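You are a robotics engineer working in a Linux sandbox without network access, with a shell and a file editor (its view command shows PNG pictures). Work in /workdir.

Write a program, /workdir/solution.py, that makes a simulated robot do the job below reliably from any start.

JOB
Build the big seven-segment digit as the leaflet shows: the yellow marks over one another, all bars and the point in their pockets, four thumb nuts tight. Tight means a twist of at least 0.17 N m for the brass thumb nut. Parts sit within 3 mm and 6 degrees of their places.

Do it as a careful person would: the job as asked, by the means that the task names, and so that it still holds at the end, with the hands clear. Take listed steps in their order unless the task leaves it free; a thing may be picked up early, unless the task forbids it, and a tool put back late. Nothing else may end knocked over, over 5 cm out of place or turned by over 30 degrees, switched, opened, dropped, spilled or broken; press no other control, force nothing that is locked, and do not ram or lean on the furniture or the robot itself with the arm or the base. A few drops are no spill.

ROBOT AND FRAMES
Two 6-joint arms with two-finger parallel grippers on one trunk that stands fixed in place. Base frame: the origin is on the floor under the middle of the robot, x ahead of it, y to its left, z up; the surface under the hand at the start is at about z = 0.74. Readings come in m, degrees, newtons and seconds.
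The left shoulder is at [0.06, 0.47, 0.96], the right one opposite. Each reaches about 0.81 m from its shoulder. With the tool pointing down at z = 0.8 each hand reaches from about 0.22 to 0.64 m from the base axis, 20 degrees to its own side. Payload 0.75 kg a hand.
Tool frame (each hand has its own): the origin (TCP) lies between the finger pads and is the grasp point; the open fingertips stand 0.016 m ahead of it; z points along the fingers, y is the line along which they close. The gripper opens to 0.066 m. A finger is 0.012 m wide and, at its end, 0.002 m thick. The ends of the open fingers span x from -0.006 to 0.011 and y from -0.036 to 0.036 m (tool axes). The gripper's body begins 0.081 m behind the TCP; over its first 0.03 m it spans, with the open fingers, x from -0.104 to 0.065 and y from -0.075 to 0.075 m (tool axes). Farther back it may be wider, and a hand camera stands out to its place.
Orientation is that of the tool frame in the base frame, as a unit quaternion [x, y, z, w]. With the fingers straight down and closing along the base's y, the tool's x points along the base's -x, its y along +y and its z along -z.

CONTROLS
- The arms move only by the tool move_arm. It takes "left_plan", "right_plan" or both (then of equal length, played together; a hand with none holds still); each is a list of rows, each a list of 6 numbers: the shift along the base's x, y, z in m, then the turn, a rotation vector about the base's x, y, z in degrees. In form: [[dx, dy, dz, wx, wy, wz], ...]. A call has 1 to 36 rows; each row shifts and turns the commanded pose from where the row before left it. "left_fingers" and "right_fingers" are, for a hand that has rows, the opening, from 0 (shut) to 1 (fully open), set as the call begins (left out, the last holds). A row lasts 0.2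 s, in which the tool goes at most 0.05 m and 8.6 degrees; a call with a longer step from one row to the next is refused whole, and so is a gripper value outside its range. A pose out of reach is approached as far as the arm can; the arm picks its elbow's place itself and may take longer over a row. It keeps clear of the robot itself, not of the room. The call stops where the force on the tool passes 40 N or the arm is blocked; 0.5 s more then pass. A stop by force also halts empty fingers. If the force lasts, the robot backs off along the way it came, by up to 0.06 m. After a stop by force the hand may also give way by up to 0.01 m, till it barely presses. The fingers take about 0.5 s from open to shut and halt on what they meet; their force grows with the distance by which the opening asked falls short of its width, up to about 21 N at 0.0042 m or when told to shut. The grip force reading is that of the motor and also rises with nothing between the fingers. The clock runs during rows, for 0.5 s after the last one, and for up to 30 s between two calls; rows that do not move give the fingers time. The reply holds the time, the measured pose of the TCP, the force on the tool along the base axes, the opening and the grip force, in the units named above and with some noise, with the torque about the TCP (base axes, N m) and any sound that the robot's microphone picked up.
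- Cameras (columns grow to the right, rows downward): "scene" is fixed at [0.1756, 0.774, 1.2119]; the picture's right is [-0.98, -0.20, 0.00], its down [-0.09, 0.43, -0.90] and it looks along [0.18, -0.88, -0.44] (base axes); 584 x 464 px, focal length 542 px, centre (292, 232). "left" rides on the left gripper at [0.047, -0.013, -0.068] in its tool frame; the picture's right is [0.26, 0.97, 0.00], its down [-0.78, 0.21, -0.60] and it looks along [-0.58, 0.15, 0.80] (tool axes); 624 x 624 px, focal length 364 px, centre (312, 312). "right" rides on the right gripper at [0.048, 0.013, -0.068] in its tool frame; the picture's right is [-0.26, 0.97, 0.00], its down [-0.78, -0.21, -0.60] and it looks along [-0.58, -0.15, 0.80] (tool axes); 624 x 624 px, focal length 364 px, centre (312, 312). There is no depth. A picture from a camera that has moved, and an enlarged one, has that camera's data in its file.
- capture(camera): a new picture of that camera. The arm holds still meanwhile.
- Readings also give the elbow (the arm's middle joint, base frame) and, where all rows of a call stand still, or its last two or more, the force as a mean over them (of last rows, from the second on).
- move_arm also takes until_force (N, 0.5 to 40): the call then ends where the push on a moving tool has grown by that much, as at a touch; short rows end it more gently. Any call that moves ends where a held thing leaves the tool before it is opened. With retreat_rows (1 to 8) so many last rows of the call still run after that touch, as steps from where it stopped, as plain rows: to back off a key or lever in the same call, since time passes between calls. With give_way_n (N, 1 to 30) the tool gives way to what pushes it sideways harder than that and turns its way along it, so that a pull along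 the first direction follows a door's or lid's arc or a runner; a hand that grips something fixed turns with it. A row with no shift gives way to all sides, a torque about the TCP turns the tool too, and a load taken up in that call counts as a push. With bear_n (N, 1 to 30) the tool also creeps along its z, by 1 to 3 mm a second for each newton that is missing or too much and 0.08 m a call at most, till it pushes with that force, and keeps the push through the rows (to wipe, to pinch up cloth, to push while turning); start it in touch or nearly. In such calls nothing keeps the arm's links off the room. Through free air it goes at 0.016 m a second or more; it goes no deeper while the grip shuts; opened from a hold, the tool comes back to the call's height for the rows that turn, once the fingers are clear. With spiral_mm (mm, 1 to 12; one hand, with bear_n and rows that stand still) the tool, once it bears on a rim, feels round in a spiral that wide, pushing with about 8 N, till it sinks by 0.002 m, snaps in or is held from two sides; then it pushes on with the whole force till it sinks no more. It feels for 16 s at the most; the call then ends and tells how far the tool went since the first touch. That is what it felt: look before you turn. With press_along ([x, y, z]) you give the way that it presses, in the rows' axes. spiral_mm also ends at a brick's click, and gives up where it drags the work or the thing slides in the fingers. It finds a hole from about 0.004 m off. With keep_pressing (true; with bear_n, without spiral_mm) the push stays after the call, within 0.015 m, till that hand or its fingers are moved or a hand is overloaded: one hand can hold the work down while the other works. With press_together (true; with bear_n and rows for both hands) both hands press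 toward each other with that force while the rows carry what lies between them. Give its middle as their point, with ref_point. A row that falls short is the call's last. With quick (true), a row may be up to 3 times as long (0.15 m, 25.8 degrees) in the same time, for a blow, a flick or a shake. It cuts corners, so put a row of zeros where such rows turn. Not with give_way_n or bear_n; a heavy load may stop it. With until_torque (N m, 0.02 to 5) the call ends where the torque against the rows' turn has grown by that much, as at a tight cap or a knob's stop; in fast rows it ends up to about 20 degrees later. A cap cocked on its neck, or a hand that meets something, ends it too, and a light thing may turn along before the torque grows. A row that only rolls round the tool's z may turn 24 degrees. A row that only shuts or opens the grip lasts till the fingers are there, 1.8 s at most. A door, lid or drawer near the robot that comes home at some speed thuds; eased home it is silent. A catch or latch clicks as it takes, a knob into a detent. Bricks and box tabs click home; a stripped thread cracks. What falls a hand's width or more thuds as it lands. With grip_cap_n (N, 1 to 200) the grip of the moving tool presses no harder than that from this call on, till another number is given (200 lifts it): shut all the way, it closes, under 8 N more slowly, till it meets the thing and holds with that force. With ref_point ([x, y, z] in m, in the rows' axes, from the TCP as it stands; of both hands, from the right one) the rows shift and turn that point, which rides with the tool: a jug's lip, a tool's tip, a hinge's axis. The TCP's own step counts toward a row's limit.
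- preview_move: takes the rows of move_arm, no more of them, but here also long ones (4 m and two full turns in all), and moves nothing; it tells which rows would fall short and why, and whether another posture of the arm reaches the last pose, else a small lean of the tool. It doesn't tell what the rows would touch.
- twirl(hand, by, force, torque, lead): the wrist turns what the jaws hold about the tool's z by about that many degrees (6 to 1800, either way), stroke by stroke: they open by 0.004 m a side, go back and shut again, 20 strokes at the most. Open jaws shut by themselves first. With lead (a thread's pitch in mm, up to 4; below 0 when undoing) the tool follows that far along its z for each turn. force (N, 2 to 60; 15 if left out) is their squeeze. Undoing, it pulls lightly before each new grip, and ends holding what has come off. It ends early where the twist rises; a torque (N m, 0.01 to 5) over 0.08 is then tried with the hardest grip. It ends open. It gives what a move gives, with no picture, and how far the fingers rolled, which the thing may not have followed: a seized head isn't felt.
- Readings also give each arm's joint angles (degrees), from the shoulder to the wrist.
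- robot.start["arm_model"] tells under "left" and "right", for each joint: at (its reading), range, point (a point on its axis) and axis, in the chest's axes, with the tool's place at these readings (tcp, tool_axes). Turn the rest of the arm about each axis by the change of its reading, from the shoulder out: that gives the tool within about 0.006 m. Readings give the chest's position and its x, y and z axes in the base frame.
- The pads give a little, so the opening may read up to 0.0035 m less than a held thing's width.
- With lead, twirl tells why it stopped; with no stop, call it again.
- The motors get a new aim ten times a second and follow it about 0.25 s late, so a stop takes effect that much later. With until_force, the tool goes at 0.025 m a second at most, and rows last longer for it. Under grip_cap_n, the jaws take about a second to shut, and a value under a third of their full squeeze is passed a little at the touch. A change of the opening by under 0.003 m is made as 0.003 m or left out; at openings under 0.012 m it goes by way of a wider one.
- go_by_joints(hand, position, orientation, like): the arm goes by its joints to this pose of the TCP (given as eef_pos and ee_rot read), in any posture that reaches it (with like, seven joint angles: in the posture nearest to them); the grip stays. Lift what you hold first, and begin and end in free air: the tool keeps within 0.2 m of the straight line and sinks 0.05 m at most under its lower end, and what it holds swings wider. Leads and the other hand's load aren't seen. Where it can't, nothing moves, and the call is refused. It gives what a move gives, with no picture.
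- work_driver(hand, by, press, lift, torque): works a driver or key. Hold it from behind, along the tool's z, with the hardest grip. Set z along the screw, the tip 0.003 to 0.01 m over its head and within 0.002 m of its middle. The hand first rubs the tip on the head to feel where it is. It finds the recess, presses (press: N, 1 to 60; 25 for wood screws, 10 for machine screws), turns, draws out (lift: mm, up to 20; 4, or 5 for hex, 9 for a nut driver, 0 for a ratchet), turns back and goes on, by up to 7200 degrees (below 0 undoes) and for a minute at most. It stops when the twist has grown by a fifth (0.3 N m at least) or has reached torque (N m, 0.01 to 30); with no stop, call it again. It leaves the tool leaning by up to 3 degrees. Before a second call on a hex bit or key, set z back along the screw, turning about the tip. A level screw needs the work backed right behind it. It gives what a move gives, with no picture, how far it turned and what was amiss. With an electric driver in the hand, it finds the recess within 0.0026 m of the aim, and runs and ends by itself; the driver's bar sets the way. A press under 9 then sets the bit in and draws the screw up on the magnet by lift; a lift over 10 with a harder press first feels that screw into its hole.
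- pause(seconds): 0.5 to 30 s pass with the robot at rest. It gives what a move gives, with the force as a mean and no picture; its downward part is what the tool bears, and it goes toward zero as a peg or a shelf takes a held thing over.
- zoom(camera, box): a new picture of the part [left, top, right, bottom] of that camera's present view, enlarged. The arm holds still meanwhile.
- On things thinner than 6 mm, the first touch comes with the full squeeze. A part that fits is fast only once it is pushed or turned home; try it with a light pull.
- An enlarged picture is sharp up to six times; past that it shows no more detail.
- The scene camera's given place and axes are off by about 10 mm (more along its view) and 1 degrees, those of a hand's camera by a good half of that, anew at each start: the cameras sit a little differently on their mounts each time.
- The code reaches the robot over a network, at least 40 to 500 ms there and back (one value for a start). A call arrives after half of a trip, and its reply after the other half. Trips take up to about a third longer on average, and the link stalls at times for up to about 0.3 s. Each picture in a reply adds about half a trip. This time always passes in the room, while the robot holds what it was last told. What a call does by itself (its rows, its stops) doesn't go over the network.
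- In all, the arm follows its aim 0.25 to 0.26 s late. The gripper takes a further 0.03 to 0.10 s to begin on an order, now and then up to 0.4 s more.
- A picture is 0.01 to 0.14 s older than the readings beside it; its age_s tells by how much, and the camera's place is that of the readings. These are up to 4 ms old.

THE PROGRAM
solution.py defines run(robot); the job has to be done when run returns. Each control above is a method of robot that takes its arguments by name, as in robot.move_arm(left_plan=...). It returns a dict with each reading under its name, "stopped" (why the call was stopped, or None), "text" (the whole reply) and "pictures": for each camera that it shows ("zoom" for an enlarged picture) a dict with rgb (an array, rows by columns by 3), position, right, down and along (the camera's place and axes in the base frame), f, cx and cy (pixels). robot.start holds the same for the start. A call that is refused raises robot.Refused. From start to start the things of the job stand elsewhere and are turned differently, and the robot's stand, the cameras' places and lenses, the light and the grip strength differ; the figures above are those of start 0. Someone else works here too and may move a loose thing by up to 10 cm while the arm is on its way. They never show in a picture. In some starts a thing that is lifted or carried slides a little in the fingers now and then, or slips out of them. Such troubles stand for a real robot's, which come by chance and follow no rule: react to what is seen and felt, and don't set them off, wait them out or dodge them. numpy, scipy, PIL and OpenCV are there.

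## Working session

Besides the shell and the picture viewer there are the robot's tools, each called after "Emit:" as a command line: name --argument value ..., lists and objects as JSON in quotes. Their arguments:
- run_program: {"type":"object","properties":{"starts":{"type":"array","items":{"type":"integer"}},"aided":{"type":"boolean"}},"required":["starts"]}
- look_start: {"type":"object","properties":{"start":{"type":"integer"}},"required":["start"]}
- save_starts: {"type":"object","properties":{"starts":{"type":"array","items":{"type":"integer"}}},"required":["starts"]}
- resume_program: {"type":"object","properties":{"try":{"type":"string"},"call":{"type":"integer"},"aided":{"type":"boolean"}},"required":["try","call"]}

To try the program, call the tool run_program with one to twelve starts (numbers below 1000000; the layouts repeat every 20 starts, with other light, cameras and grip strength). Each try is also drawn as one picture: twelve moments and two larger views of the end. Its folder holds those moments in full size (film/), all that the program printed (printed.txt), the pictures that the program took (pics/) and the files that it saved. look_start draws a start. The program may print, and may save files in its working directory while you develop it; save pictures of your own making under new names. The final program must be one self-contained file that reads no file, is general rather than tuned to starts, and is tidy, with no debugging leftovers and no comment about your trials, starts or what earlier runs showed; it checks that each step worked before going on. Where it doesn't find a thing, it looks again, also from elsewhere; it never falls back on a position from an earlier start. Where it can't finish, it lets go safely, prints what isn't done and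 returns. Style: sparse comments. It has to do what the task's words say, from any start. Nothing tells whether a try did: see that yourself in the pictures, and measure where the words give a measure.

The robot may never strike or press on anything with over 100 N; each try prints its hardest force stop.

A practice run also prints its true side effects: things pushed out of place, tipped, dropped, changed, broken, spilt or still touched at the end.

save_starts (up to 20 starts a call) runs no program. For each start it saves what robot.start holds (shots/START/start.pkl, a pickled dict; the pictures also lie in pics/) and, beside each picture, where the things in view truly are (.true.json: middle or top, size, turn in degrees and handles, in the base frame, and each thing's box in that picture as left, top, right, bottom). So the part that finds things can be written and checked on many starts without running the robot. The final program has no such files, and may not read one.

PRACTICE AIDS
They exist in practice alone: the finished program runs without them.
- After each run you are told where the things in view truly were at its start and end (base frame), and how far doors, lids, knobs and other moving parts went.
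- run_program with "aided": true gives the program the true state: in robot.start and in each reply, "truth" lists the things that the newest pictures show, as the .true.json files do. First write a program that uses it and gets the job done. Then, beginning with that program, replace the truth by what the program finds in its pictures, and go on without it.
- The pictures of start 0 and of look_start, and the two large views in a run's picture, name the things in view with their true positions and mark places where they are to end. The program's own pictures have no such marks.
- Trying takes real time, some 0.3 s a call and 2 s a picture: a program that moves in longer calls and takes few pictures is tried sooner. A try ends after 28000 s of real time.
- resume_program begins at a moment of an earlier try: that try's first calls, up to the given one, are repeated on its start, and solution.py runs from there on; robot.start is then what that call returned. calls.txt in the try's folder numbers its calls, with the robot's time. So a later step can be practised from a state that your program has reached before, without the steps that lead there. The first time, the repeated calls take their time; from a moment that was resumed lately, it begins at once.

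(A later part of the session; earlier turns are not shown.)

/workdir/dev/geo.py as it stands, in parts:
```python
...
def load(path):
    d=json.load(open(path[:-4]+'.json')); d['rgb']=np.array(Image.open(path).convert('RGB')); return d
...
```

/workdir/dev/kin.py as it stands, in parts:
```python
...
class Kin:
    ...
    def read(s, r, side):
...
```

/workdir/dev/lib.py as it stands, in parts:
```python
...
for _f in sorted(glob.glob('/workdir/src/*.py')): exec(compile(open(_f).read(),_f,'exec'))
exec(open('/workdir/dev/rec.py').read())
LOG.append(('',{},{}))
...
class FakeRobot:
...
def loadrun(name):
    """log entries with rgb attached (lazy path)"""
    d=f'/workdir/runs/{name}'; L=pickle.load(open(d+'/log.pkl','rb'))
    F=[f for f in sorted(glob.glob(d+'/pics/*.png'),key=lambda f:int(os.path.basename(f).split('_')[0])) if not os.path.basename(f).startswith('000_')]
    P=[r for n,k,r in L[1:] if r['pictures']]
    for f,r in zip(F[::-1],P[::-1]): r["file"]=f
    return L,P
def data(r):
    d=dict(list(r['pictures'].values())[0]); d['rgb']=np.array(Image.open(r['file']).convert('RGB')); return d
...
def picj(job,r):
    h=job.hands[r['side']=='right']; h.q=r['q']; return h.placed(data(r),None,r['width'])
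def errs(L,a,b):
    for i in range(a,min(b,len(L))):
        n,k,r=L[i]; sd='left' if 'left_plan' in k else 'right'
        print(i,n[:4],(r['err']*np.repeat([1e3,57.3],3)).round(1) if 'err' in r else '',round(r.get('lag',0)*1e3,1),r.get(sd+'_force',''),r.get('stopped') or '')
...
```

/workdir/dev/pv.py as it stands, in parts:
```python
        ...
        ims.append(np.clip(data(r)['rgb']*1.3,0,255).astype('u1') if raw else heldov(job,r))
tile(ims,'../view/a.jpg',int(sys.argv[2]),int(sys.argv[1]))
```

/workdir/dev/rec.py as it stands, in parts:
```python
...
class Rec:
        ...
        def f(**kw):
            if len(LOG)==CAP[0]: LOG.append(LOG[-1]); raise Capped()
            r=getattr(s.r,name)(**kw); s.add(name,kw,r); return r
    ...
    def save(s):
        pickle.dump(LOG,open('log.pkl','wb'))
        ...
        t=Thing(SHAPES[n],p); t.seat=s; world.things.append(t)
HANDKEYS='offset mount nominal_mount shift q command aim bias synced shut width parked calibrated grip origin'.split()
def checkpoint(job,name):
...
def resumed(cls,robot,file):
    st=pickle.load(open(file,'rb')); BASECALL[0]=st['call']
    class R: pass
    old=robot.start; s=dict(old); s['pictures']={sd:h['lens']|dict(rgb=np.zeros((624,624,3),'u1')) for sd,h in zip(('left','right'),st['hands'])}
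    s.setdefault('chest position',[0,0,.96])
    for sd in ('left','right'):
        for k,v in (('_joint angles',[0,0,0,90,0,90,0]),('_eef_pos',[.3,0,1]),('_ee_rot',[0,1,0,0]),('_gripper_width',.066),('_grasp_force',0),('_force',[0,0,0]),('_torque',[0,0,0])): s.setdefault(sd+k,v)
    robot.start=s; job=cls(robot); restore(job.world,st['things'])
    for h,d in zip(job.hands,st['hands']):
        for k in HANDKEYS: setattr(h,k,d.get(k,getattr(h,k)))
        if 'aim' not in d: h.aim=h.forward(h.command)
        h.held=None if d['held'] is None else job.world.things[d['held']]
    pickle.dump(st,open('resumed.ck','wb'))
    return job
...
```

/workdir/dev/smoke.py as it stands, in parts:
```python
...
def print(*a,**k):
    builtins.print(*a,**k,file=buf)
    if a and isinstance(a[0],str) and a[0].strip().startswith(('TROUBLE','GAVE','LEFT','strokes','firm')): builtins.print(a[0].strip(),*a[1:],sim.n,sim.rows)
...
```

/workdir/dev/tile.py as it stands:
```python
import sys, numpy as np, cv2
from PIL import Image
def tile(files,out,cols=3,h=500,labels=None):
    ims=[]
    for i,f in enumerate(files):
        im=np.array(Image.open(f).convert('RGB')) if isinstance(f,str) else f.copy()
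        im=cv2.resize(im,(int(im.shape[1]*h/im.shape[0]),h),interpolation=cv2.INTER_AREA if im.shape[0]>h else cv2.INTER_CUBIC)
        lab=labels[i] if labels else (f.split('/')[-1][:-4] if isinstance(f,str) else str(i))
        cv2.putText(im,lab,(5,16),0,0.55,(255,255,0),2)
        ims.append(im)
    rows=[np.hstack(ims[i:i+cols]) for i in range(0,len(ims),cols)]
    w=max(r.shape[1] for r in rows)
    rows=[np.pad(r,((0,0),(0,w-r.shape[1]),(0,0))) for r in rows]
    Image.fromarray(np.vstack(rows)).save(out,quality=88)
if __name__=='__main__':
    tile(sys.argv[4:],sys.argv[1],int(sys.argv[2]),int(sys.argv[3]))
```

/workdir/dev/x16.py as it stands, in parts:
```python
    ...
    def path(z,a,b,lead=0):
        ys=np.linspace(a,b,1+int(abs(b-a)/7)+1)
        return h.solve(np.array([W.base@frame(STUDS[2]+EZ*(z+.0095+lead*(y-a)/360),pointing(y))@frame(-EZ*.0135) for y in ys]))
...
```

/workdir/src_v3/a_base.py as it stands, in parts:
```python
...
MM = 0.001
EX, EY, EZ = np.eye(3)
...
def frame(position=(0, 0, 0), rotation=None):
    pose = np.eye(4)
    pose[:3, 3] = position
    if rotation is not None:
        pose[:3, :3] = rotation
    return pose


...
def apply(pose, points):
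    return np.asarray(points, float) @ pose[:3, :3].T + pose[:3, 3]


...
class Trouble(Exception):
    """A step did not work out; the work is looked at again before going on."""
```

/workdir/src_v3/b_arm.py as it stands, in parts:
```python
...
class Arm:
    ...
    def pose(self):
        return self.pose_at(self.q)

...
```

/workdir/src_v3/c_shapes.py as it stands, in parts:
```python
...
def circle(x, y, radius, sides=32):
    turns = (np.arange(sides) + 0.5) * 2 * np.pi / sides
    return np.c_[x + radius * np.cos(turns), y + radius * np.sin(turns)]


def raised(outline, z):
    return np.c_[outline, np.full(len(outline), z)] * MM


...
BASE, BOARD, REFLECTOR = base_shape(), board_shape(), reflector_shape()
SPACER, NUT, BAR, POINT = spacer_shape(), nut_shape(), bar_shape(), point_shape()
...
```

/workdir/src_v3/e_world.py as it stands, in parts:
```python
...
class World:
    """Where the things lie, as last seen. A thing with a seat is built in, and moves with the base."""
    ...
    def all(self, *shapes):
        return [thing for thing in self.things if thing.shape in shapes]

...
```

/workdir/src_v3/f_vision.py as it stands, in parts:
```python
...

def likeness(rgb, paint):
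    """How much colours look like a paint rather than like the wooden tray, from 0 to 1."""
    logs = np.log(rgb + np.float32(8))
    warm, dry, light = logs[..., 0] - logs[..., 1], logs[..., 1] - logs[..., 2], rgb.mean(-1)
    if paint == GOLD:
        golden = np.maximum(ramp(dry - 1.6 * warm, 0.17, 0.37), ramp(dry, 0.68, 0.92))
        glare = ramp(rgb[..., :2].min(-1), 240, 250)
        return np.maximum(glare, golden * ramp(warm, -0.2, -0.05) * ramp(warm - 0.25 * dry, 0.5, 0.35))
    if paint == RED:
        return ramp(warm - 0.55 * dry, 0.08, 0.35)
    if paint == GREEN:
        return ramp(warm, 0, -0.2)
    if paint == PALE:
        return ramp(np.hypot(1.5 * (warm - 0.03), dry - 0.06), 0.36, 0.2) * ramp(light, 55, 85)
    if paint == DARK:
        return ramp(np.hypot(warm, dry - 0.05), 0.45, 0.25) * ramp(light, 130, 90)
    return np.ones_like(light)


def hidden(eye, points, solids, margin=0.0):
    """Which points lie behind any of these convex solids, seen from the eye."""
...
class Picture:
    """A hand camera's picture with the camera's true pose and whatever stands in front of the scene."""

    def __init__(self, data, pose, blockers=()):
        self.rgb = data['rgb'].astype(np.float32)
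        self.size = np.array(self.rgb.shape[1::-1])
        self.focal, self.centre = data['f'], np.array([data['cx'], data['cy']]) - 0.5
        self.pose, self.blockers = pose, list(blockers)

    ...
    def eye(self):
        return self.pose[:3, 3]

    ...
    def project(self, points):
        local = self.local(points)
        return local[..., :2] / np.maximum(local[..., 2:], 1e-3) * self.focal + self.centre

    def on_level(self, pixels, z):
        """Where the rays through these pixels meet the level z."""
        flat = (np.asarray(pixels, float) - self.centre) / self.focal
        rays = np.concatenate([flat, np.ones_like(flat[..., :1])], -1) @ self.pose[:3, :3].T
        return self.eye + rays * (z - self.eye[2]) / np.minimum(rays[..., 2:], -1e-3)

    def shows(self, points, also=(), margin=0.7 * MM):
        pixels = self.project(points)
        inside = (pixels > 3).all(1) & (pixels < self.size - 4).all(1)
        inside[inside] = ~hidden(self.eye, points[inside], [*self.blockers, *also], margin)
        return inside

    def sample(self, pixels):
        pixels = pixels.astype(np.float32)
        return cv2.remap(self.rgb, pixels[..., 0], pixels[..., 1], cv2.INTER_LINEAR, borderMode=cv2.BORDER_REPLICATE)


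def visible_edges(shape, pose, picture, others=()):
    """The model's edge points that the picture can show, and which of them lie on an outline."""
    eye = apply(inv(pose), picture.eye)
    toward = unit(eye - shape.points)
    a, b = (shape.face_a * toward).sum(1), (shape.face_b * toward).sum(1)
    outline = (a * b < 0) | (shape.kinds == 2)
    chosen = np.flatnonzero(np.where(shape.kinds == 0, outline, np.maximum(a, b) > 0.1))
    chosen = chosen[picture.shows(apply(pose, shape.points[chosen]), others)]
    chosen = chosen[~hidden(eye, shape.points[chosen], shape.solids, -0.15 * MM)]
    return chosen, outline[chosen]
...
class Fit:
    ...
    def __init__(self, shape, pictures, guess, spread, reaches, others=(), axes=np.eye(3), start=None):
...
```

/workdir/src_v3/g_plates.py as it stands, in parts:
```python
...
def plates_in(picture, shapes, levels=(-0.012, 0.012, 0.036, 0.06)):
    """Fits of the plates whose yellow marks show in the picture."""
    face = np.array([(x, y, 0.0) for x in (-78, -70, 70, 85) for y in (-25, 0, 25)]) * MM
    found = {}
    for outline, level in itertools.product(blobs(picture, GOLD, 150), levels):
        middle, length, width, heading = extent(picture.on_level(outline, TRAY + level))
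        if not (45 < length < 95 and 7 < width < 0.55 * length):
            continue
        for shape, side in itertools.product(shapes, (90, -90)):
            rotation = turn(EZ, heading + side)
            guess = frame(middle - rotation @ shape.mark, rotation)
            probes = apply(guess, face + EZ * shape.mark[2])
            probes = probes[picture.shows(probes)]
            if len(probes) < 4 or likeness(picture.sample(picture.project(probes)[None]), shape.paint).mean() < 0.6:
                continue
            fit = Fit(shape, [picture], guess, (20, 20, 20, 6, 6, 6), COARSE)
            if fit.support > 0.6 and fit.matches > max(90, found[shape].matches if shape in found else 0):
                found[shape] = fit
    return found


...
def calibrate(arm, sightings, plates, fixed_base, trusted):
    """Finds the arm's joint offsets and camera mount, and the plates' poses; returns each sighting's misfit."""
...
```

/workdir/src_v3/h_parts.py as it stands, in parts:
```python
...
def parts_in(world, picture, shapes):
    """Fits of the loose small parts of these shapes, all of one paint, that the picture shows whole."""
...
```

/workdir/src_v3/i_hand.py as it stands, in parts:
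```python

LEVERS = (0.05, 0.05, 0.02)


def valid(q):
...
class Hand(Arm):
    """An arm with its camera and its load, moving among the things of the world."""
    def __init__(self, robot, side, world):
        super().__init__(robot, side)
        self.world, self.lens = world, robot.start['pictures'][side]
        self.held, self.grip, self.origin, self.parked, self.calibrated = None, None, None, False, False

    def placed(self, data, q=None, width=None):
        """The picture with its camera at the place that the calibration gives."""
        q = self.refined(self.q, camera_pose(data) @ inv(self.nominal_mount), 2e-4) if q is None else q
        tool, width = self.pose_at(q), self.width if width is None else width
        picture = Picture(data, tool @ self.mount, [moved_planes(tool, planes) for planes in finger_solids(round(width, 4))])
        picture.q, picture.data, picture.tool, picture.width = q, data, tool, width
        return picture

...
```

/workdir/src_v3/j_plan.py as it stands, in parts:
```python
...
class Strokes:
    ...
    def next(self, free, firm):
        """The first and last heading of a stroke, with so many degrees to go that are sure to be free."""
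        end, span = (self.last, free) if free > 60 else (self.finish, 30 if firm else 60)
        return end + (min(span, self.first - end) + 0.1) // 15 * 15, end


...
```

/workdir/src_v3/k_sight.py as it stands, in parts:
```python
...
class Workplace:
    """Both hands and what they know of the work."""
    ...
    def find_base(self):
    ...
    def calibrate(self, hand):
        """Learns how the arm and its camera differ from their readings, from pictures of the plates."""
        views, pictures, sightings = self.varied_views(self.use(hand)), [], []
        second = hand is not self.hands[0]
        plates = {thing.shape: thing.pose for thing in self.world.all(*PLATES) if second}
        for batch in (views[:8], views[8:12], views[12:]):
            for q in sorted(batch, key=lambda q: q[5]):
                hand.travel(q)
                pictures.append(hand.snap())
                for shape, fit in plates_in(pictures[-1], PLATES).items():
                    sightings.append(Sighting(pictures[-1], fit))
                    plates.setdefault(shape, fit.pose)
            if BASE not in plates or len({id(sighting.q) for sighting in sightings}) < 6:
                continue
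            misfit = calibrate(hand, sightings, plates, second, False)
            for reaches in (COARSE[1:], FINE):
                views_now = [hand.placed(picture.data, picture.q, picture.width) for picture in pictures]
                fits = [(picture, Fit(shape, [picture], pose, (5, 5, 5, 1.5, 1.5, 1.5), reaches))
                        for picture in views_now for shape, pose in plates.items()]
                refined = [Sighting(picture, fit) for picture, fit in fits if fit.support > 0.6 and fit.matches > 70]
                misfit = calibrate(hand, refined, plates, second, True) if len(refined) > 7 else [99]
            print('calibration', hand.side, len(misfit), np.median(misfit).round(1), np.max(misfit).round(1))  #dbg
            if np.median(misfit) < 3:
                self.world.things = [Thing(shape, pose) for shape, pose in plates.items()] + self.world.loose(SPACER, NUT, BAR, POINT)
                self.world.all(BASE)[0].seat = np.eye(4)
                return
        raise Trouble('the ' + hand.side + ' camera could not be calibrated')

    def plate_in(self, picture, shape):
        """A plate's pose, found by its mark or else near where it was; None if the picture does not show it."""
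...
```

Emit:
save_starts --starts '[440,441,442,443,444,445,446,447,448,449,450,451,452,453,454,455,456,457,458,459]'

```text
shots/440: start.pkl, pics/000_scene.true.json, pics/000_right.true.json, pics/000_left.true.json
shots/441: start.pkl, pics/000_scene.true.json, pics/000_right.true.json, pics/000_left.true.json
shots/442: start.pkl, pics/000_scene.true.json, pics/000_right.true.json, pics/000_left.true.json
shots/443: start.pkl, pics/000_scene.true.json, pics/000_right.true.json, pics/000_left.true.json
shots/444: start.pkl, pics/000_scene.true.json, pics/000_right.true.json, pics/000_left.true.json
shots/445: start.pkl, pics/000_scene.true.json, pics/000_right.true.json, pics/000_left.true.json
shots/446: start.pkl, pics/000_scene.true.json, pics/000_right.true.json, pics/000_left.true.json
shots/447: start.pkl, pics/000_scene.true.json, pics/000_right.true.json, pics/000_left.true.json
shots/448: start.pkl, pics/000_scene.true.json, pics/000_right.true.json, pics/000_left.true.json
shots/449: start.pkl, pics/000_scene.true.json, pics/000_right.true.json, pics/000_left.true.json
shots/450: start.pkl, pics/000_scene.true.json, pics/000_right.true.json, pics/000_left.true.json
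shots/451: start.pkl, pics/000_scene.true.json, pics/000_right.true.json, pics/000_left.true.json
shots/452: start.pkl, pics/000_scene.true.json, pics/000_right.true.json, pics/000_left.true.json
shots/453: start.pkl, pics/000_scene.true.json, pics/000_right.true.json, pics/000_left.true.json
shots/454: start.pkl, pics/000_scene.true.json, pics/000_right.true.json, pics/000_left.true.json
shots/455: start.pkl, pics/000_scene.true.json, pics/000_right.true.json, pics/000_left.true.json
shots/456: start.pkl, pics/000_scene.true.json, pics/000_right.true.json, pics/000_left.true.json
shots/457: start.pkl, pics/000_scene.true.json, pics/000_right.true.json, pics/000_left.true.json
shots/458: start.pkl, pics/000_scene.true.json, pics/000_right.true.json, pics/000_left.true.json
shots/459: start.pkl, pics/000_scene.true.json, pics/000_right.true.json, pics/000_left.true.json
```

```bash
cd /workdir/dev; cat > t_wb.py <<'E'
from lib import *
rows=[]; ims=[]
for d in sorted(glob.glob('../shots/*/start.pkl'),key=lambda f:int(f.split('/')[2])):
    s=pickle.load(open(d,'rb')); n=int(d.split('/')[2]); rb=FakeRobot(s)
    for side in('left','right'):
        h=Hand(rb,side,World()); p=h.placed(h.lens); rgb=p.rgb
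        # finger pixels
        g=np.stack(np.meshgrid(np.arange(0,624,6),np.arange(0,624,6)),-1).reshape(-1,2).astype(float)
        flat=(g-p.centre)/p.focal; pts=p.eye+np.c_[flat,np.ones(len(g))]@p.pose[:3,:3].T*.2
        m=hidden(p.eye,pts,p.blockers,-.002); px=g[m].astype(int); c=rgb[px[:,1],px[:,0]]
        c=c[c.mean(1)<np.percentile(c.mean(1),70)]; f=c.mean(0)
        rows.append((n,side[0],np.log(f[0]/f[1]),np.log(f[1]/f[2]),f.mean(),rgb.mean())); ims.append(rgb.astype('u1'))
A=np.array([r[2:] for r in rows]); print(np.percentile(A,[0,5,25,50,75,95,100],axis=0).round(2))
print([r for r in rows if r[0]==303])
pick=[]
for k in range(4): o=np.argsort(A[:,k]); pick+=list(o[:3])+list(o[-3:])
im=Image.new('RGB',(260*6,260*4))
for k,i in enumerate(pick):
    x=cv2.resize(ims[i],(260,260),interpolation=cv2.INTER_AREA); cv2.putText(x,'%d%s %.2f %.2f'%rows[i][:4],(4,250),0,.5,(255,255,255)); im.paste(Image.fromarray(x),(260*(k%6),260*(k//6)))
im.save('../view/a.jpg',quality=85)
E
python3 t_wb.py
```

```text
[[ -0.06   0.15  11.81  70.76]
 [  0.04   0.19  12.63  77.47]
 [  0.09   0.24  16.42  85.79]
 [  0.12   0.27  19.01  92.8 ]
 [  0.15   0.32  21.27  99.87]
 [  0.2    0.38  25.83 110.97]
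 [  0.25   0.88  35.7  130.52]]
[(303, 'l', np.float32(0.08416599), np.float32(0.2568004), np.float32(16.410994), np.float32(86.83396)), (303, 'r', np.float32(0.101399265), np.float32(0.87652826), np.float32(20.6426), np.float32(87.803375))]
```

View /workdir/view/a.jpg

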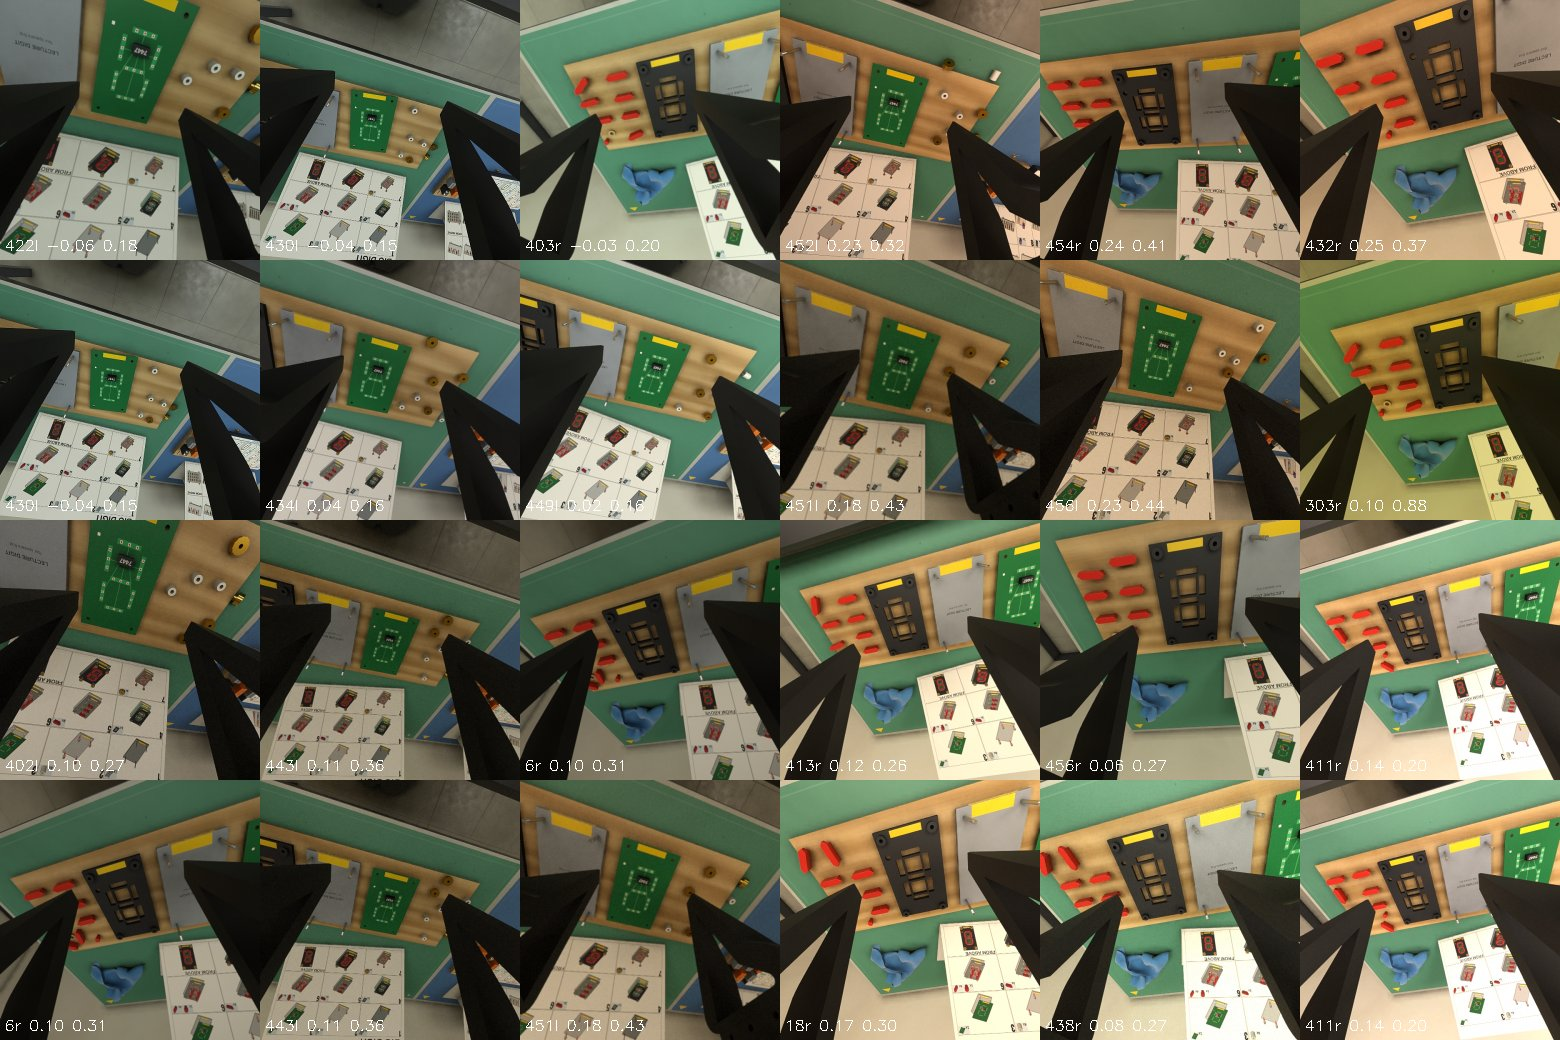

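```bash
cd /workdir/dev; cat > t_wb2.py <<'E'
from lib import *
def finger(p):
    g=np.stack(np.meshgrid(np.arange(0,624,6),np.arange(0,624,6)),-1).reshape(-1,2).astype(float)
    flat=(g-p.centre)/p.focal; pts=p.eye+np.c_[flat,np.ones(len(g))]@p.pose[:3,:3].T*.2
    m=hidden(p.eye,pts,p.blockers,-.002); px=g[m].astype(int); c=p.rgb[px[:,1],px[:,0]]
    return c[c.mean(1)<np.percentile(c.mean(1),70)].mean(0)
def ch(c): l=np.log(c+8); return np.array([l[0]-l[1],l[1]-l[2],c.mean()])
out=[]
for d in sorted(glob.glob('../runs/03[23]_*')):
    name=d.split('/')[-1]; L,P=loadrun(name); rb=FakeRobot(L[0][2])
    if os.path.exists(d+'/step0.ck'): job=resumed(Workplace,rb,d+'/step0.ck'); base=job.world.base
    else: job=Workplace(rb); base=frame((.485,-.03,.749))
    for h in job.hands:
        R=[r for r in P[:24] if r['side']==h.side][:8]; F=[];B=[];T=[]
        for r in R:
            p=picj(job,r); F.append(ch(finger(p)))
            for lst,pts in((B,[(x,y,12) for x in(-50,-25,25,50) for y in(-25,0,25)]),(T,[(x,y,0) for x in(-122,122) for y in range(-150,151,30)])):
                q=apply(base,np.array(pts)*MM); q=q[p.shows(q)]
                if len(q)>3: lst.append(ch(np.median(p.sample(p.project(q)[None])[0],0)))
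        f0=np.array(Image.open(f'{d}/pics/000_{h.side}.png').convert('RGB')) if os.path.exists(f'{d}/pics/000_{h.side}.png') else None
        F,B,T=map(np.array,(F,B,T)); out.append(np.r_[np.median(F,0),np.median(B,0),np.median(T,0)])
        print(name[-3:],h.side[0],'F',np.median(F,0),F.std(0),'B',np.median(B,0),B.std(0),'T',np.median(T,0))
O=np.array(out); print(np.median(O,0))
for k in(0,1): print(np.polyfit(O[:,k],O[:,3+k],1),O[:,3+k].std(),(O[:,3+k]-O[:,k]).std(),np.polyfit(O[:,3+k],O[:,6+k],1),(O[:,6+k]-O[:,3+k]).std())
E
python3 t_wb2.py
```

```text
200 l F [ 0.05  0.15 13.1 ] [0.01 0.02 3.01] B [  0.01   0.02 112.2 ] [ 0.    0.   10.68] T [  0.24   0.46 101.62]
200 r F [ 0.12  0.17 21.1 ] [0.02 0.02 3.68] B [  0.05   0.03 153.28] [ 0.    0.   13.34] T [  0.28   0.41 127.78]
202 l F [ 0.1   0.2  15.45] [0.01 0.01 4.23] B [  0.05   0.05 140.05] [ 0.    0.01 17.  ] T [  0.27   0.47 123.38]
202 r F [ 0.14  0.24 24.57] [0.02 0.02 3.09] B [  0.07   0.09 173.82] [ 0.    0.01 11.95] T [  0.28   0.51 149.43]
203 l F [ 0.12  0.2  26.3 ] [0.01 0.01 5.26] B [  0.06   0.05 185.49] [ 0.    0.   17.99] T [  0.27   0.45 166.61]
203 r F [ 0.07  0.18 27.54] [0.01 0.02 3.92] B [  0.01   0.03 191.78] [ 0.    0.   22.81] T [  0.22   0.45 161.1 ]
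204 l F [ 0.11  0.2  16.75] [0.01 0.01 2.93] B [  0.05   0.05 130.31] [0.   0.   9.28] T [  0.28   0.49 119.16]
204 r F [ 0.1   0.17 15.14] [0.01 0.01 1.85] B [  0.03   0.02 147.4 ] [ 0.01  0.   13.55] T [  0.27   0.45 126.09]
210 l F [ 0.12  0.23 24.34] [0.01 0.02 3.18] B [  0.07   0.08 165.42] [0.   0.   9.46] T [  0.26   0.5  147.  ]
210 r F [ 0.09  0.21 20.9 ] [0.01 0.02 3.43] B [  0.03   0.06 163.92] [0.   0.   9.05] T [  0.24   0.46 141.56]
215 l F [ 0.07  0.2  20.51] [0.01 0.02 3.28] B [  0.03   0.06 147.06] [0.   0.   5.97] T [  0.25   0.5  128.21]
215 r F [ 0.07  0.19 20.35] [0.01 0.02 4.19] B [  0.01   0.04 151.7 ] [ 0.    0.01 13.85] T [  0.25   0.48 128.94]
301 l F [ 0.09  0.21 24.46] [0.01 0.02 4.81] B [  0.03   0.06 174.5 ] [ 0.    0.01 18.08] T [  0.25   0.49 151.54]
301 r F [ 0.12  0.22 24.74] [0.02 0.02 4.84] B [  0.04   0.07 173.26] [ 0.01  0.01 15.79] T [  0.25   0.47 149.42]
302 l F [ 0.09  0.22 21.16] [0.01 0.02 4.25] B [  0.03   0.07 151.94] [ 0.    0.01 13.36] T [  0.25   0.5  144.63]
302 r F [ 0.15  0.21 20.3 ] [0.02 0.02 3.34] B [  0.08   0.06 155.22] [ 0.    0.01 12.61] T [  0.3    0.51 134.91]
303 l F [ 0.06  0.2  20.41] [0.01 0.02 3.96] B [  0.01   0.05 149.61] [0.  0.  8.8] T [  0.21   0.45 139.39]
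303 r F [ 0.08  0.59 22.21] [0.02 0.02 1.63] B [  0.01   0.37 149.62] [0.   0.01 7.56] T [  0.21   0.75 137.45]
304 l F [ 0.06  0.2  20.42] [0.01 0.02 3.8 ] B [  0.02   0.05 151.96] [ 0.    0.   11.68] T [  0.23   0.45 137.1 ]
304 r F [ 0.1   0.22 17.73] [0.01 0.02 3.24] B [  0.04   0.06 139.54] [ 0.    0.01 13.24] T [  0.26   0.45 124.76]
305 l F [ 0.12  0.21 16.3 ] [0.01 0.02 4.98] B [  0.07   0.07 130.15] [ 0.    0.   13.66] T [  0.3   0.5 115.7]
305 r F [ 0.17  0.21 18.79] [0.01 0.02 1.26] B [  0.09   0.06 149.58] [0.01 0.   6.84] T [  0.32   0.48 122.72]
307 l F [ 0.07  0.24 16.16] [0.01 0.02 4.39] B [  0.02   0.09 136.11] [0.   0.01 8.7 ] T [  0.24   0.52 123.45]
307 r F [ 0.06  0.22 21.12] [0.01 0.02 3.87] B [  0.     0.07 155.16] [0.   0.   9.34] T [  0.21   0.49 139.72]
308 l F [ 0.11  0.24 14.62] [0.01 0.02 3.27] B [  0.05   0.1  125.31] [0.01 0.01 4.71] T [  0.28   0.5  111.55]
308 r F [ 0.09  0.24 15.67] [0.02 0.02 3.7 ] B [  0.02   0.08 135.8 ] [ 0.01  0.01 11.03] T [  0.24   0.49 118.29]
310 l F [ 0.03  0.13 18.31] [0.01 0.02 4.01] B [ -0.01  -0.01 140.46] [ 0.    0.   13.07] T [  0.22   0.38 125.  ]
310 r F [ 0.08  0.18 20.18] [0.01 0.02 2.34] B [  0.01   0.03 161.77] [0.   0.   7.25] T [  0.22   0.42 134.26]
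312 l F [ 0.06  0.2  19.7 ] [0.01 0.02 1.71] B [  0.01   0.05 145.96] [0.   0.   5.53] T [  0.23   0.46 129.71]
312 r F [ 0.08  0.17 19.59] [0.01 0.02 2.9 ] B [  0.02   0.03 143.03] [ 0.    0.   12.73] T [  0.24   0.45 119.82]
315 l F [ 0.07  0.19 21.74] [0.01 0.01 2.67] B [  0.03   0.04 162.37] [0.   0.   5.34] T [  0.24   0.47 144.38]
315 r F [ 0.14  0.23 22.14] [0.01 0.02 4.21] B [  0.06   0.07 169.68] [ 0.    0.   17.15] T [  0.28   0.52 142.29]
317 l F [ 0.08  0.18 22.44] [0.01 0.02 3.82] B [  0.03   0.05 163.59] [0.   0.   8.71] T [  0.25   0.47 142.77]
317 r F [ 0.07  0.19 21.14] [0.01 0.02 3.19] B [  0.02   0.04 164.35] [ 0.    0.   14.64] T [  0.24   0.45 134.18]
319 l F [ 0.07  0.19 23.83] [0.01 0.02 3.45] B [  0.03   0.04 167.22] [0.   0.   7.42] T [  0.24   0.45 150.94]
319 r F [ 0.09  0.22 18.74] [0.01 0.02 3.66] B [  0.03   0.06 154.69] [ 0.    0.   15.93] T [  0.25   0.44 138.77]
[  0.09   0.2   20.41   0.03   0.05 151.95   0.25   0.47 134.59]
[ 0.74 -0.03] 0.023450935 0.010819062 [1.02 0.22] 0.010517881
[ 0.83 -0.11] 0.056895826 0.01341077 [0.9  0.42] 0.019497689
```

```bash
cd /workdir; python3 - <<'E'
def sub(p,a,b):
    s=open(p).read(); assert s.count(a)==1,(p,a,s.count(a)); open(p,'w').write(s.replace(a,b))
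f='src/f_vision.py'
sub(f,'''def likeness(rgb, paint):
    """How much colours look like a paint rather than like the wooden tray, from 0 to 1."""
    logs = np.log(rgb + np.float32(8))
    warm, dry, light = logs[..., 0] - logs[..., 1], logs[..., 1] - logs[..., 2], rgb.mean(-1)
''','''def tint(rgb):
    """How much red there is over green, and how much green over blue."""
    logs = np.log(rgb + np.float32(8))
    return logs[..., 0] - logs[..., 1], logs[..., 1] - logs[..., 2]


def likeness(rgb, paint):
    """How much colours look like a paint rather than like the wooden tray, from 0 to 1."""
    (warm, dry), light = tint(rgb), rgb.mean(-1)
''')
sub(f,'''    def __init__(self, data, pose, blockers=()):
        self.rgb = data['rgb'].astype(np.float32)
''','''    def __init__(self, data, gains, pose, blockers):
        self.rgb = np.where(data['rgb'] > 250, 255, np.clip((data['rgb'] + 8.0) * gains - 8, 0, 255)).astype(np.float32)
''')
sub(f,'''    def on_level(self, pixels, z):
        """Where the rays through these pixels meet the level z."""
        flat = (np.asarray(pixels, float) - self.centre) / self.focal
        rays = np.concatenate([flat, np.ones_like(flat[..., :1])], -1) @ self.pose[:3, :3].T
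''','''    def rays(self, pixels):
        flat = (np.asarray(pixels, float) - self.centre) / self.focal
        return np.concatenate([flat, np.ones_like(flat[..., :1])], -1) @ self.pose[:3, :3].T

    def on_level(self, pixels, z):
        """Where the rays through these pixels meet the level z."""
        rays = self.rays(pixels)
''')
sub(f,'''borderMode=cv2.BORDER_REPLICATE)
''','''borderMode=cv2.BORDER_REPLICATE)

    def colours_at(self, points):
        points = points[self.shows(points)]
        return self.sample(self.project(points)[None])[0] if len(points) else np.zeros((0, 3))

    def finger_colour(self):
        grid = np.mgrid[:self.size[0]:6, :self.size[1]:6].reshape(2, -1).T
        x, y = grid[hidden(self.eye, self.eye + 0.2 * self.rays(grid), self.blockers, -2 * MM)].T
        colours = self.rgb[y, x]
        return colours[colours.mean(1) <= np.percentile(colours.mean(1), 70)].mean(0)
''')
f='src/g_plates.py'
sub(f,'''            probes = apply(guess, face + EZ * shape.mark[2])
            probes = probes[picture.shows(probes)]
            if len(probes) < 4 or likeness(picture.sample(picture.project(probes)[None]), shape.paint).mean() < 0.6:
''','''            colours = picture.colours_at(apply(guess, face + EZ * shape.mark[2]))
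            if len(colours) < 4 or likeness(colours, shape.paint).mean() < 0.6:
''')
f='src/i_hand.py'
sub(f,'''LEVERS = (0.05, 0.05, 0.02)
''','''LEVERS = (0.05, 0.05, 0.02)
FINGER_TINT, BASE_TINT = (0.09, 0.2), (0.03, 0.05)
''')
sub(f,'''None, None, None, False, False
''','''None, None, None, False, False
        self.gains = np.ones(3)
        self.balance(self.placed(self.lens).finger_colour(), FINGER_TINT, 0.8)

    def balance(self, colour, usual, share=1.0):
        """Takes out the camera's colour cast, judged by a surface whose usual tint is known."""
        warm, dry = share * (np.array(tint(colour)) - usual)
        self.gains = self.gains * np.exp([-warm, 0, dry])
''')
sub(f,"Picture(data, tool @ self.mount,","Picture(data, self.gains, tool @ self.mount,")
f='src/k_sight.py'
sub(f,'''                self.world.all(BASE)[0].seat = np.eye(4)
                return
        raise Trouble('the ' + hand.side''','''                self.world.all(BASE)[0].seat = np.eye(4)
                face = apply(self.world.base, raised(circle(0, 0, 35), 12))
                hand.balance(np.median(np.concatenate([picture.colours_at(face) for picture in views_now]), axis=0), BASE_TINT)
                return
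        raise Trouble('the ' + hand.side''')
f='dev/rec.py'
sub(f,"calibrated grip origin'","calibrated grip origin gains'")
sub(f,"        if 'aim' not in d:","        if 'gains' not in d: h.gains=np.ones(3)\n        if 'aim' not in d:")
sub('dev/lib.py',"np.zeros((624,624,3),'u1'))","np.zeros((624,624,3),'u1')+np.array([22,19,14],'u1'))")
E
cd dev; cat > t_cal.py <<'E'
from lib import *
name=sys.argv[1]; L,P=loadrun(name); st=pickle.load(open(f'../shots/{name.split("start")[1]}/start.pkl','rb'))
job=Workplace(FakeRobot(st)); job.find_base(); print([h.gains for h in job.hands])
for h in job.hands:
    it=iter([r for r in P if r['side']==h.side])
    h.travel=lambda q:None
    for o in job.hands: o.park=lambda:None
    h.snap=lambda it=it: picj(job,next(it))
    job.calibrate(h); print(h.gains,np.degrees(h.offset))
for r in [r for r in P if r['side']=='right'][:16]:
    p=picj(job,r); print([(f.shape.name,round(f.support,2)) for f in parts_in(job.world,p,(BAR,POINT))],end=' ')
E
python3 t_cal.py 033_start303
```

```text
[array([1.03, 1.  , 0.97]), array([1.01, 1.  , 1.35])]
calibration left 19 1.1 2.4
[1.02 1.   1.  ] [-0.02  0.18 -0.1  -0.99 -1.44  0.31]
calibration right 20 1.2 3.1
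[1.02 1.   1.38] [ 0.41  0.13 -0.36 -0.26 -0.48 -1.5 ]
[('bar', np.float64(0.92)), ('bar', np.float64(0.89)), ('bar', np.float64(0.99))] [] [] [] [('bar', np.float64(0.82))] [('bar', np.float64(0.84)), ('bar', np.float64(0.96)), ('bar', np.float64(0.83)), ('bar', np.float64(0.92)), ('bar', np.float64(0.98))] [] [('bar', np.float64(0.9)), ('bar', np.float64(0.86)), ('bar', np.float64(0.83)), ('bar', np.float64(0.9)), ('bar', np.float64(0.92)), ('bar', np.float64(0.87)), ('bar', np.float64(0.97)), ('point', np.float64(0.96))] [('bar', np.float64(0.91))] [('bar', np.float64(0.85))] [] [('bar', np.float64(0.89)), ('bar', np.float64(0.88)), ('bar', np.float64(0.94)), ('bar', np.float64(0.92)), ('bar', np.float64(0.81)), ('bar', np.float64(0.85)), ('bar', np.float64(0.96)), ('point', np.float64(0.93))] [] [] [] [('bar', np.float64(0.87))] 
```

```bash
cd /workdir; grep -n -B3 -A4 "reflector does not\|slid too far" runs/033_start304/out.txt | cut -c1-420; echo; echo =====317; grep -n -B2 -A1 "TROUBLE" runs/033_start317/out.txt | cut -c1-330
```

```text
23-  again  grip s0.98 n156 [-0.0 0.0 0.0 0.1 0.0 0.1] base s0.00 n0 [-0.0 0.0 -0.3 -0.0 -0.0 0.0] |  grip s0.98 n155 [-0.0 -0.0 -0.0 -0.0 -0.0 0.1] |  grip s0.99 n156 [0.0 -0.0 -0.0 0.0 0.0 0.1] in [-0.7 0.0 -9.7 -0.4 -0.0 0.1]  grip s0.99 n156 [-0.0 -0.0 -0.0 0.1 -0.0 0.1] off [-0.7 0.1 -9.8 -0.4 -0.2 0.2] 
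24-  again  grip s0.96 n152 [-0.4 -0.5 0.1 4.0 -6.7 0.5] base s0.00 n0 [-0.0 0.0 -0.3 -0.0 -0.0 0.0] [-0.9 0.3,-0.0]|  grip s0.98 n154 [0.1 0.1 0.0 -0.9 1.0 -0.0] 
25-  again
26:TROUBLE the reflector does not go down c384 
27-  grip s0.98 n155 [0.1 0.1 0.1 -0.4 0.9 -0.4] in [0.6 0.0 0.3 -0.1 -0.0 -0.0]  grip s0.98 n155 [0.0 -0.0 0.0 -0.0 0.0 0.0] off [0.6 0.0 0.3 -0.1 -0.0 -0.0] 
28-reflector [0.0, 0.0] c398 right final 2.3 tilt 0 15,15 base s0.96 n289 [-0.2 -0.3 -0.4 0.0 0.0 -0.1] pick s1.00 [-0.2 0.5 0.1 0.2 -0.1 0.1] err [-0.2 -0.5 0.5 -0.0 -0.0 -0.6] w21.6/27
29-  grip s0.98 n153 [-0.1 0.1 0.5 -0.4 0.2 0.2]   grip s0.97 n152 [0.0 -0.0 0.0 -0.0 -0.0 -0.0] base s0.00 n0 [-0.0 0.0 0.0 -0.1 -0.0 0.0] |  grip s0.98 n152 [0.0 -0.0 -0.0 -0.0 0.0 -0.0] |  grip s0.99 n154 [0.0 0.0 0.0 0.0 0.1 0.0] in [-0.2 0.4 -0.1 0.2 -0.4 -0.0]  grip s0.99 n155 [0.1 0.0 -0.0 -0.3 0.3 -0.0] off [-0.2 0.4 -0.1 -0.1 -0.1 0.0] sits s0.99 n258 [0.8 -0.1 0.4 0.2 -0.1 -0.1] checkpoint step3 call 433
30-
--
207-base s0.85 n88 [-0.2 0.5 0.3 0.0 0.1 0.1] 
208-nut [-92.0, -48.0] c1364 left final 1.0 tilt 14 8,22 pick s0.60 [0.3 -0.4 1.4 -2.8 -6.4 -0.9] err [0.9 -0.5 -0.5 -0.4 -0.5 -0.8] w22.1/27
209-  grip s0.82 n63 [-3.7 -0.1 -1.0 -0.6 -9.5 0.7] base s0.76 n73 [-0.3 -0.3 -0.1 0.0 -0.0 0.2] 
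210:TROUBLE the nut has slid too far in the fingers c1377 
211-  grip s0.97 n75 [-0.3 0.4 2.3 -0.1 0.8 1.7] in [-1.3 0.8 -0.6 -0.4 0.1 -0.6]  grip s0.92 n71 [0.2 -0.1 0.1 0.7 0.7 1.3] off [-1.2 0.6 -0.5 -1.1 -0.2 0.9] 
212-nut [-92.0, -48.0] c1394 left final 1.9 tilt 0 23,22 pick s1.00 [0.1 -0.3 0.8 -0.4 -0.2 -0.2] err [-0.3 0.0 0.3 -0.2 0.2 -0.5] w22.4/27
213-  grip s0.87 n62 [0.5 0.3 1.1 -0.8 -0.6 -1.0] base s0.87 n45 [0.4 -0.0 -0.0 -0.1 -0.1 -0.0] |in [0.3 0.1 -0.9 0.9 0.3 -0.2]  grip s0.97 n63 [0.6 -0.1 -0.1 0.5 0.1 -1.5] off [-0.2 0.4 -1.3 1.1 0.3 -1.7] sits s1.00 n76 [0.5 0.3 1.6 -0.6 0.6 -6.5] 
214-strokes right 0.0 300 142 c1426 [494.5 -37.8] 1.7

=====317
28-bar [-56.0, 0.0] c464 right final 0.5 tilt 0 0,0 pick s0.99 [-0.0 -0.0 0.1 -0.1 -0.4 0.2] err [-0.7 -0.8 -0.6 -0.3 -0.0 -0.5] w0.0/22
29-
30:TROUBLE the bar was missed c474 
31-base s0.89 n386 [0.0 -0.0 -0.2 0.0 0.0 -0.0] base s0.88 n284 [-0.2 0.1 0.0 0.1 -0.0 -0.0] sits s0.10 n7 [-0.1 0.3 -1.3 -0.6 -0.0 0.1] 
--
39-bar [-28.0, 28.0] c578 right final 1.2 tilt 0 15,15 pick s0.99 [0.1 -0.4 -0.5 -1.2 -0.2 0.2] err [-0.2 -0.1 1.0 0.3 -0.4 0.3] w12.9/30
40-  grip s0.93 n44 [0.7 0.1 -1.3 1.0 0.3 -1.2] base s0.89 n107 [0.1 0.2 -0.1 0.0 -0.0 0.0] |in [0.2 0.6 -0.9 -0.7 0.5 -0.5]  grip s0.84 n40 [0.0 -0.1 -0.3 0.5 -0.3 -0.1] off [0.3 0.6 -1.2 -1.2 0.3 -0.8] sits s0.91 n63 [-1.0 -1.0 -0.3 -1.1 0.9 0.1] 
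41:TROUBLE the bar is not where it was c610 
42-base s0.82 n288 [-0.0 0.0 -0.3 -0.0 -0.0 -0.0] base s0.88 n219 [-0.0 0.0 0.1 0.0 -0.0 0.0] sits s0.20 n18 [0.7 2.0 6.4 -2.6 0.9 0.4] 
--
94-nut [92.0, -48.0] c888 right final 1.5 tilt 0 23,23 pick s0.94 [0.1 -0.0 0.1 -0.1 -0.1 -0.1] err [0.0 0.7 0.4 0.2 -0.1 -0.2] w22.4/29
95-  grip s0.97 n78 [-1.5 0.3 0.8 0.7 -0.4 0.9] base s0.24 n22 [-1.5 -1.2 -1.1 -0.3 0.4 1.4] 
96:TROUBLE the base has moved c905 
97-  grip s0.97 n76 [0.2 0.1 -0.1 -0.1 0.3 0.6] in [0.6 0.2 -0.0 0.3 -0.2 0.7]  grip s1.00 n80 [0.1 0.0 -0.3 0.2 -0.3 0.3] off [0.7 0.2 -0.3 0.3 0.0 1.1] 
98-nut [92.0, -48.0] c919 right final 1.4 tilt 0 23,23 pick s0.97 [-0.4 -0.0 -0.1 -0.1 0.2 -0.2] err [0.2 -0.4 0.8 -0.1 0.0 -0.3] w23.8/29
99-  grip s0.96 n89 [0.1 0.1 0.1 0.3 -0.2 0.1] base s0.38 n32 [-1.8 -3.0 -1.2 -0.4 0.4 2.8] 
100:TROUBLE the base has moved c934 
101-  grip s0.96 n89 [0.1 0.1 -0.1 -0.3 0.3 0.1] in [0.6 -0.2 -0.0 0.1 -0.6 0.3]  grip s0.94 n89 [0.2 0.0 -0.3 0.1 0.2 -0.1] off [0.9 -0.2 -0.2 0.2 -0.8 0.1] 
102-nut [92.0, -48.0] c948 right final 1.6 tilt 0 23,23 pick s0.96 [-0.0 -0.6 0.1 0.3 -0.1 -0.3] err [0.1 0.1 -0.7 0.3 0.2 0.1] w23.1/29
103-  grip s0.94 n79 [0.3 0.0 -0.2 0.5 0.2 0.1] base s0.29 n26 [-0.3 2.4 1.7 0.3 -0.2 -0.8] 
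104:TROUBLE the base has moved c961 
105-
```

```bash
cd /workdir; sed -n '16,22p' runs/033_start304/out.txt | cut -c1-520; cd dev; python3 - <<'E'
from lib import *
L,P=loadrun('033_start304')
for i in range(325,386):
    n,k,r=L[i]
    if n=='capture': print(i,[(x['name'][6:11],x['centre'],x['tilt']) for x in r['truth'] if 'board' in x['name'] or 'refl' in x['name']])
errs(L,338,356)
L,P=loadrun('033_start317')
for i in list(range(460,480)):
    n,k,r=L[i]
    if n in('capture','zoom'): print(i,r.get('time'),[x['centre'][:2] for x in r['truth'] if 'bar' in x['name']])
E
cat pv.py
```

```text
  grip s0.89 n61 [0.4 -0.2 -1.7 -0.2 1.1 -0.2] base s0.96 n92 [0.0 -0.1 -0.3 -0.0 0.0 -0.1] |[1.4 -0.1,0.6]|in [0.1 0.6 -1.4 0.8 1.1 0.3]sits s0.78 n48 [0.3 -0.4 2.1 -0.5 -0.8 -0.1] checkpoint step1 call 286

lamp board [0.0, 0.0] c290 left final 1.9 tilt 7 24,22 base s0.83 n150 [0.3 -0.5 0.0 0.0 0.1 0.0] pick s0.96 [0.1 0.4 0.4 -0.1 0.0 -0.1] err [-0.6 0.6 -0.2 -0.1 0.2 -0.2] w13.5/26
  grip s0.97 n155 [-0.0 0.1 -0.2 0.3 -0.3 0.2]   grip s0.90 n144 [-0.1 -0.0 0.1 -0.1 0.1 -0.2] base s0.00 n0 [0.0 0.0 0.0 -0.0 -0.0 0.0] |  grip s0.93 n141 [-0.0 0.0 -0.1 0.1 0.1 -0.1] |  grip s0.95 n144 [0.1 -0.2 -0.3 0.7 0.2 0.0] in [0.9 -0.3 -0.2 -0.4 0.4 -0.0]  grip s0.94 n141 [-0.0 0.1 0.1 -0.3 0.5 -0.2] off [1.0 -0.2 -0.1 0.1 -0.0 -0.1] sits s0.94 n208 [-0.3 0.3 0.0 0.0 0.1 0.2] checkpoint step2 call 326

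reflector [0.0, 0.0] c332 right final 1.5 tilt 0 15,15 base s0.96 n287 [-0.7 0.9 0.4 0.0 -0.0 0.3] pick s1.00 [-0.1 -0.2 0.0 0.0 -0.0 0.1] err [0.5 0.6 -0.1 0.2 -0.2 0.0] w21.6/27
  grip s0.98 n154 [-0.2 0.1 0.3 -0.1 0.1 -0.2]   grip s0.98 n154 [0.0 -0.0 0.0 -0.0 0.0 -0.0] base s0.00 n0 [-0.0 0.0 -0.3 -0.0 -0.0 0.0] |  grip s0.97 n154 [0.2 0.3 -0.4 -2.5 0.4 -0.9] 
326 [('lamp ', [0.485, -0.03, 0.789], 0), ('refle', [0.485, -0.185, 0.759], 0)]
331 [('lamp ', [0.485, -0.03, 0.789], 0), ('refle', [0.485, -0.185, 0.759], 0)]
333 [('lamp ', [0.485, -0.03, 0.789], 0), ('refle', [0.485, -0.185, 0.759], 0)]
335 [('lamp ', [0.485, -0.03, 0.789], 0), ('refle', [0.485, -0.185, 0.759], 0)]
346 [('lamp ', [0.485, -0.03, 0.789], 0), ('refle', [0.483, -0.186, 0.804], 0)]
348 [('lamp ', [0.485, -0.03, 0.789], 0), ('refle', [0.484, -0.029, 0.852], 0)]
355 [('lamp ', [0.485, -0.03, 0.789], 0), ('refle', [0.485, -0.029, 0.822], 3)]
358 [('lamp ', [0.485, -0.03, 0.789], 0), ('refle', [0.484, -0.03, 0.848], 0)]
363 [('lamp ', [0.485, -0.03, 0.789], 0), ('refle', [0.484, -0.03, 0.821], 0)]
367 [('lamp ', [0.485, -0.03, 0.789], 0), ('refle', [0.485, -0.03, 0.809], 1)]
370 [('lamp ', [0.485, -0.03, 0.789], 0), ('refle', [0.486, -0.029, 0.804], 0)]
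373 [('lamp ', [0.485, -0.03, 0.789], 0), ('refle', [0.483, -0.028, 0.846], 9)]
382 [('lamp ', [0.485, -0.03, 0.789], 0), ('refle', [0.484, -0.031, 0.818], 1)]
338 move [  0.9  -0.4 -19.7  -0.1  -0.2  -0.2] 0.0 [-2.0, -1.4, 0.9] 
339 move [ 0.3  0.4 -8.4  0.2 -0.2 -0.2] 0.0 [-0.5, 0.4, 2.3] 
340 move [-0.9 -0.7 -4.6 -0.2  0.3 -0.5] 0.0 [-1.1, -0.3, 2.4] 
341 move [-1.2  0.2 -2.9  0.1  0.2 -0.2] 0.0 [0.5, -0.1, 0.3] 
342 move [-0.5  0.3 -1.6  0.1 -0.   0.1] 0.0 [-2.0, -1.0, 0.1] 
343 move [ 0.5  0.6 -0.1  0.2 -0.2  0. ] 0.0 [-0.8, -0.1, 1.0] 
344 move  0.0 [0.9, 0.8, -0.7] 
345 move  0.0 [0.2, -0.1, -5.5] 
346 capt  0.0  
347 move  0.0 [1.1, 1.1, -1.0] 
348 capt [  0.4   0.2 -58.6  -0.    0.2  -0.1] 0.0  
349 move [  1.3   1.4 -42.9   0.4  -0.1  -0.2] 0.0 [1.6, 1.4, -0.7] 
350 move [  1.8   2.  -35.2   0.7  -0.4  -0.1] 0.0 [-4.0, -4.1, -1.1] 
351 move [  1.2   0.9 -35.6   0.4  -0.3  -0. ] 0.0 [-2.3, -1.4, -2.1] 
352 move [ -0.3  -0.2 -35.6   0.1   0.2  -0. ] 0.0 [3.3, 1.9, -1.8] 
353 move [ -0.6  -0.8 -29.9   0.1   0.1  -0. ] 0.0 [4.3, 2.0, 4.6] 
354 move [ -0.2  -0.1 -27.8   0.2   0.1  -0.1] 0.0 [1.8, 1.4, 2.8] 
355 capt  0.0  
460 None [[0.395, -0.295], [0.395, -0.37], [0.485, -0.03], [0.447, -0.37], [0.542, -0.03], [0.499, -0.37], [0.533, -0.296]]
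463 None [[0.395, -0.295], [0.395, -0.37], [0.485, -0.03], [0.447, -0.37], [0.542, -0.03], [0.499, -0.37], [0.533, -0.296]]
465 None [[0.395, -0.295], [0.395, -0.37], [0.485, -0.03], [0.447, -0.37], [0.542, -0.03], [0.499, -0.37], [0.533, -0.296]]
477 None [[0.462, -0.246], [0.395, -0.37], [0.485, -0.03], [0.447, -0.37], [0.542, -0.03], [0.499, -0.37], [0.533, -0.296]]
479 None [[0.462, -0.246], [0.395, -0.37], [0.485, -0.03], [0.447, -0.37], [0.542, -0.03], [0.499, -0.37], [0.533, -0.296]]
from lib import *
# pv.py size cols RUN:idx ... overlays
ims=[]
for a in sys.argv[3:]:
    n,ii=a.split(':'); ck=next(c for c in ('prepared','resumed','step0') if os.path.exists(f'/workdir/runs/{n}/{c}.ck'))
    job,L,P=ckload(n,ck)
    for i in ii.split(','):
        raw=i.endswith('r'); i=i.rstrip('r')
        r=L[int(i[1:])][2] if i[0]=='c' else P[int(i)]
        ims.append(np.clip(data(r)['rgb']*1.3,0,255).astype('u1') if raw else heldov(job,r))
tile(ims,'../view/a.jpg',int(sys.argv[2]),int(sys.argv[1]))
```

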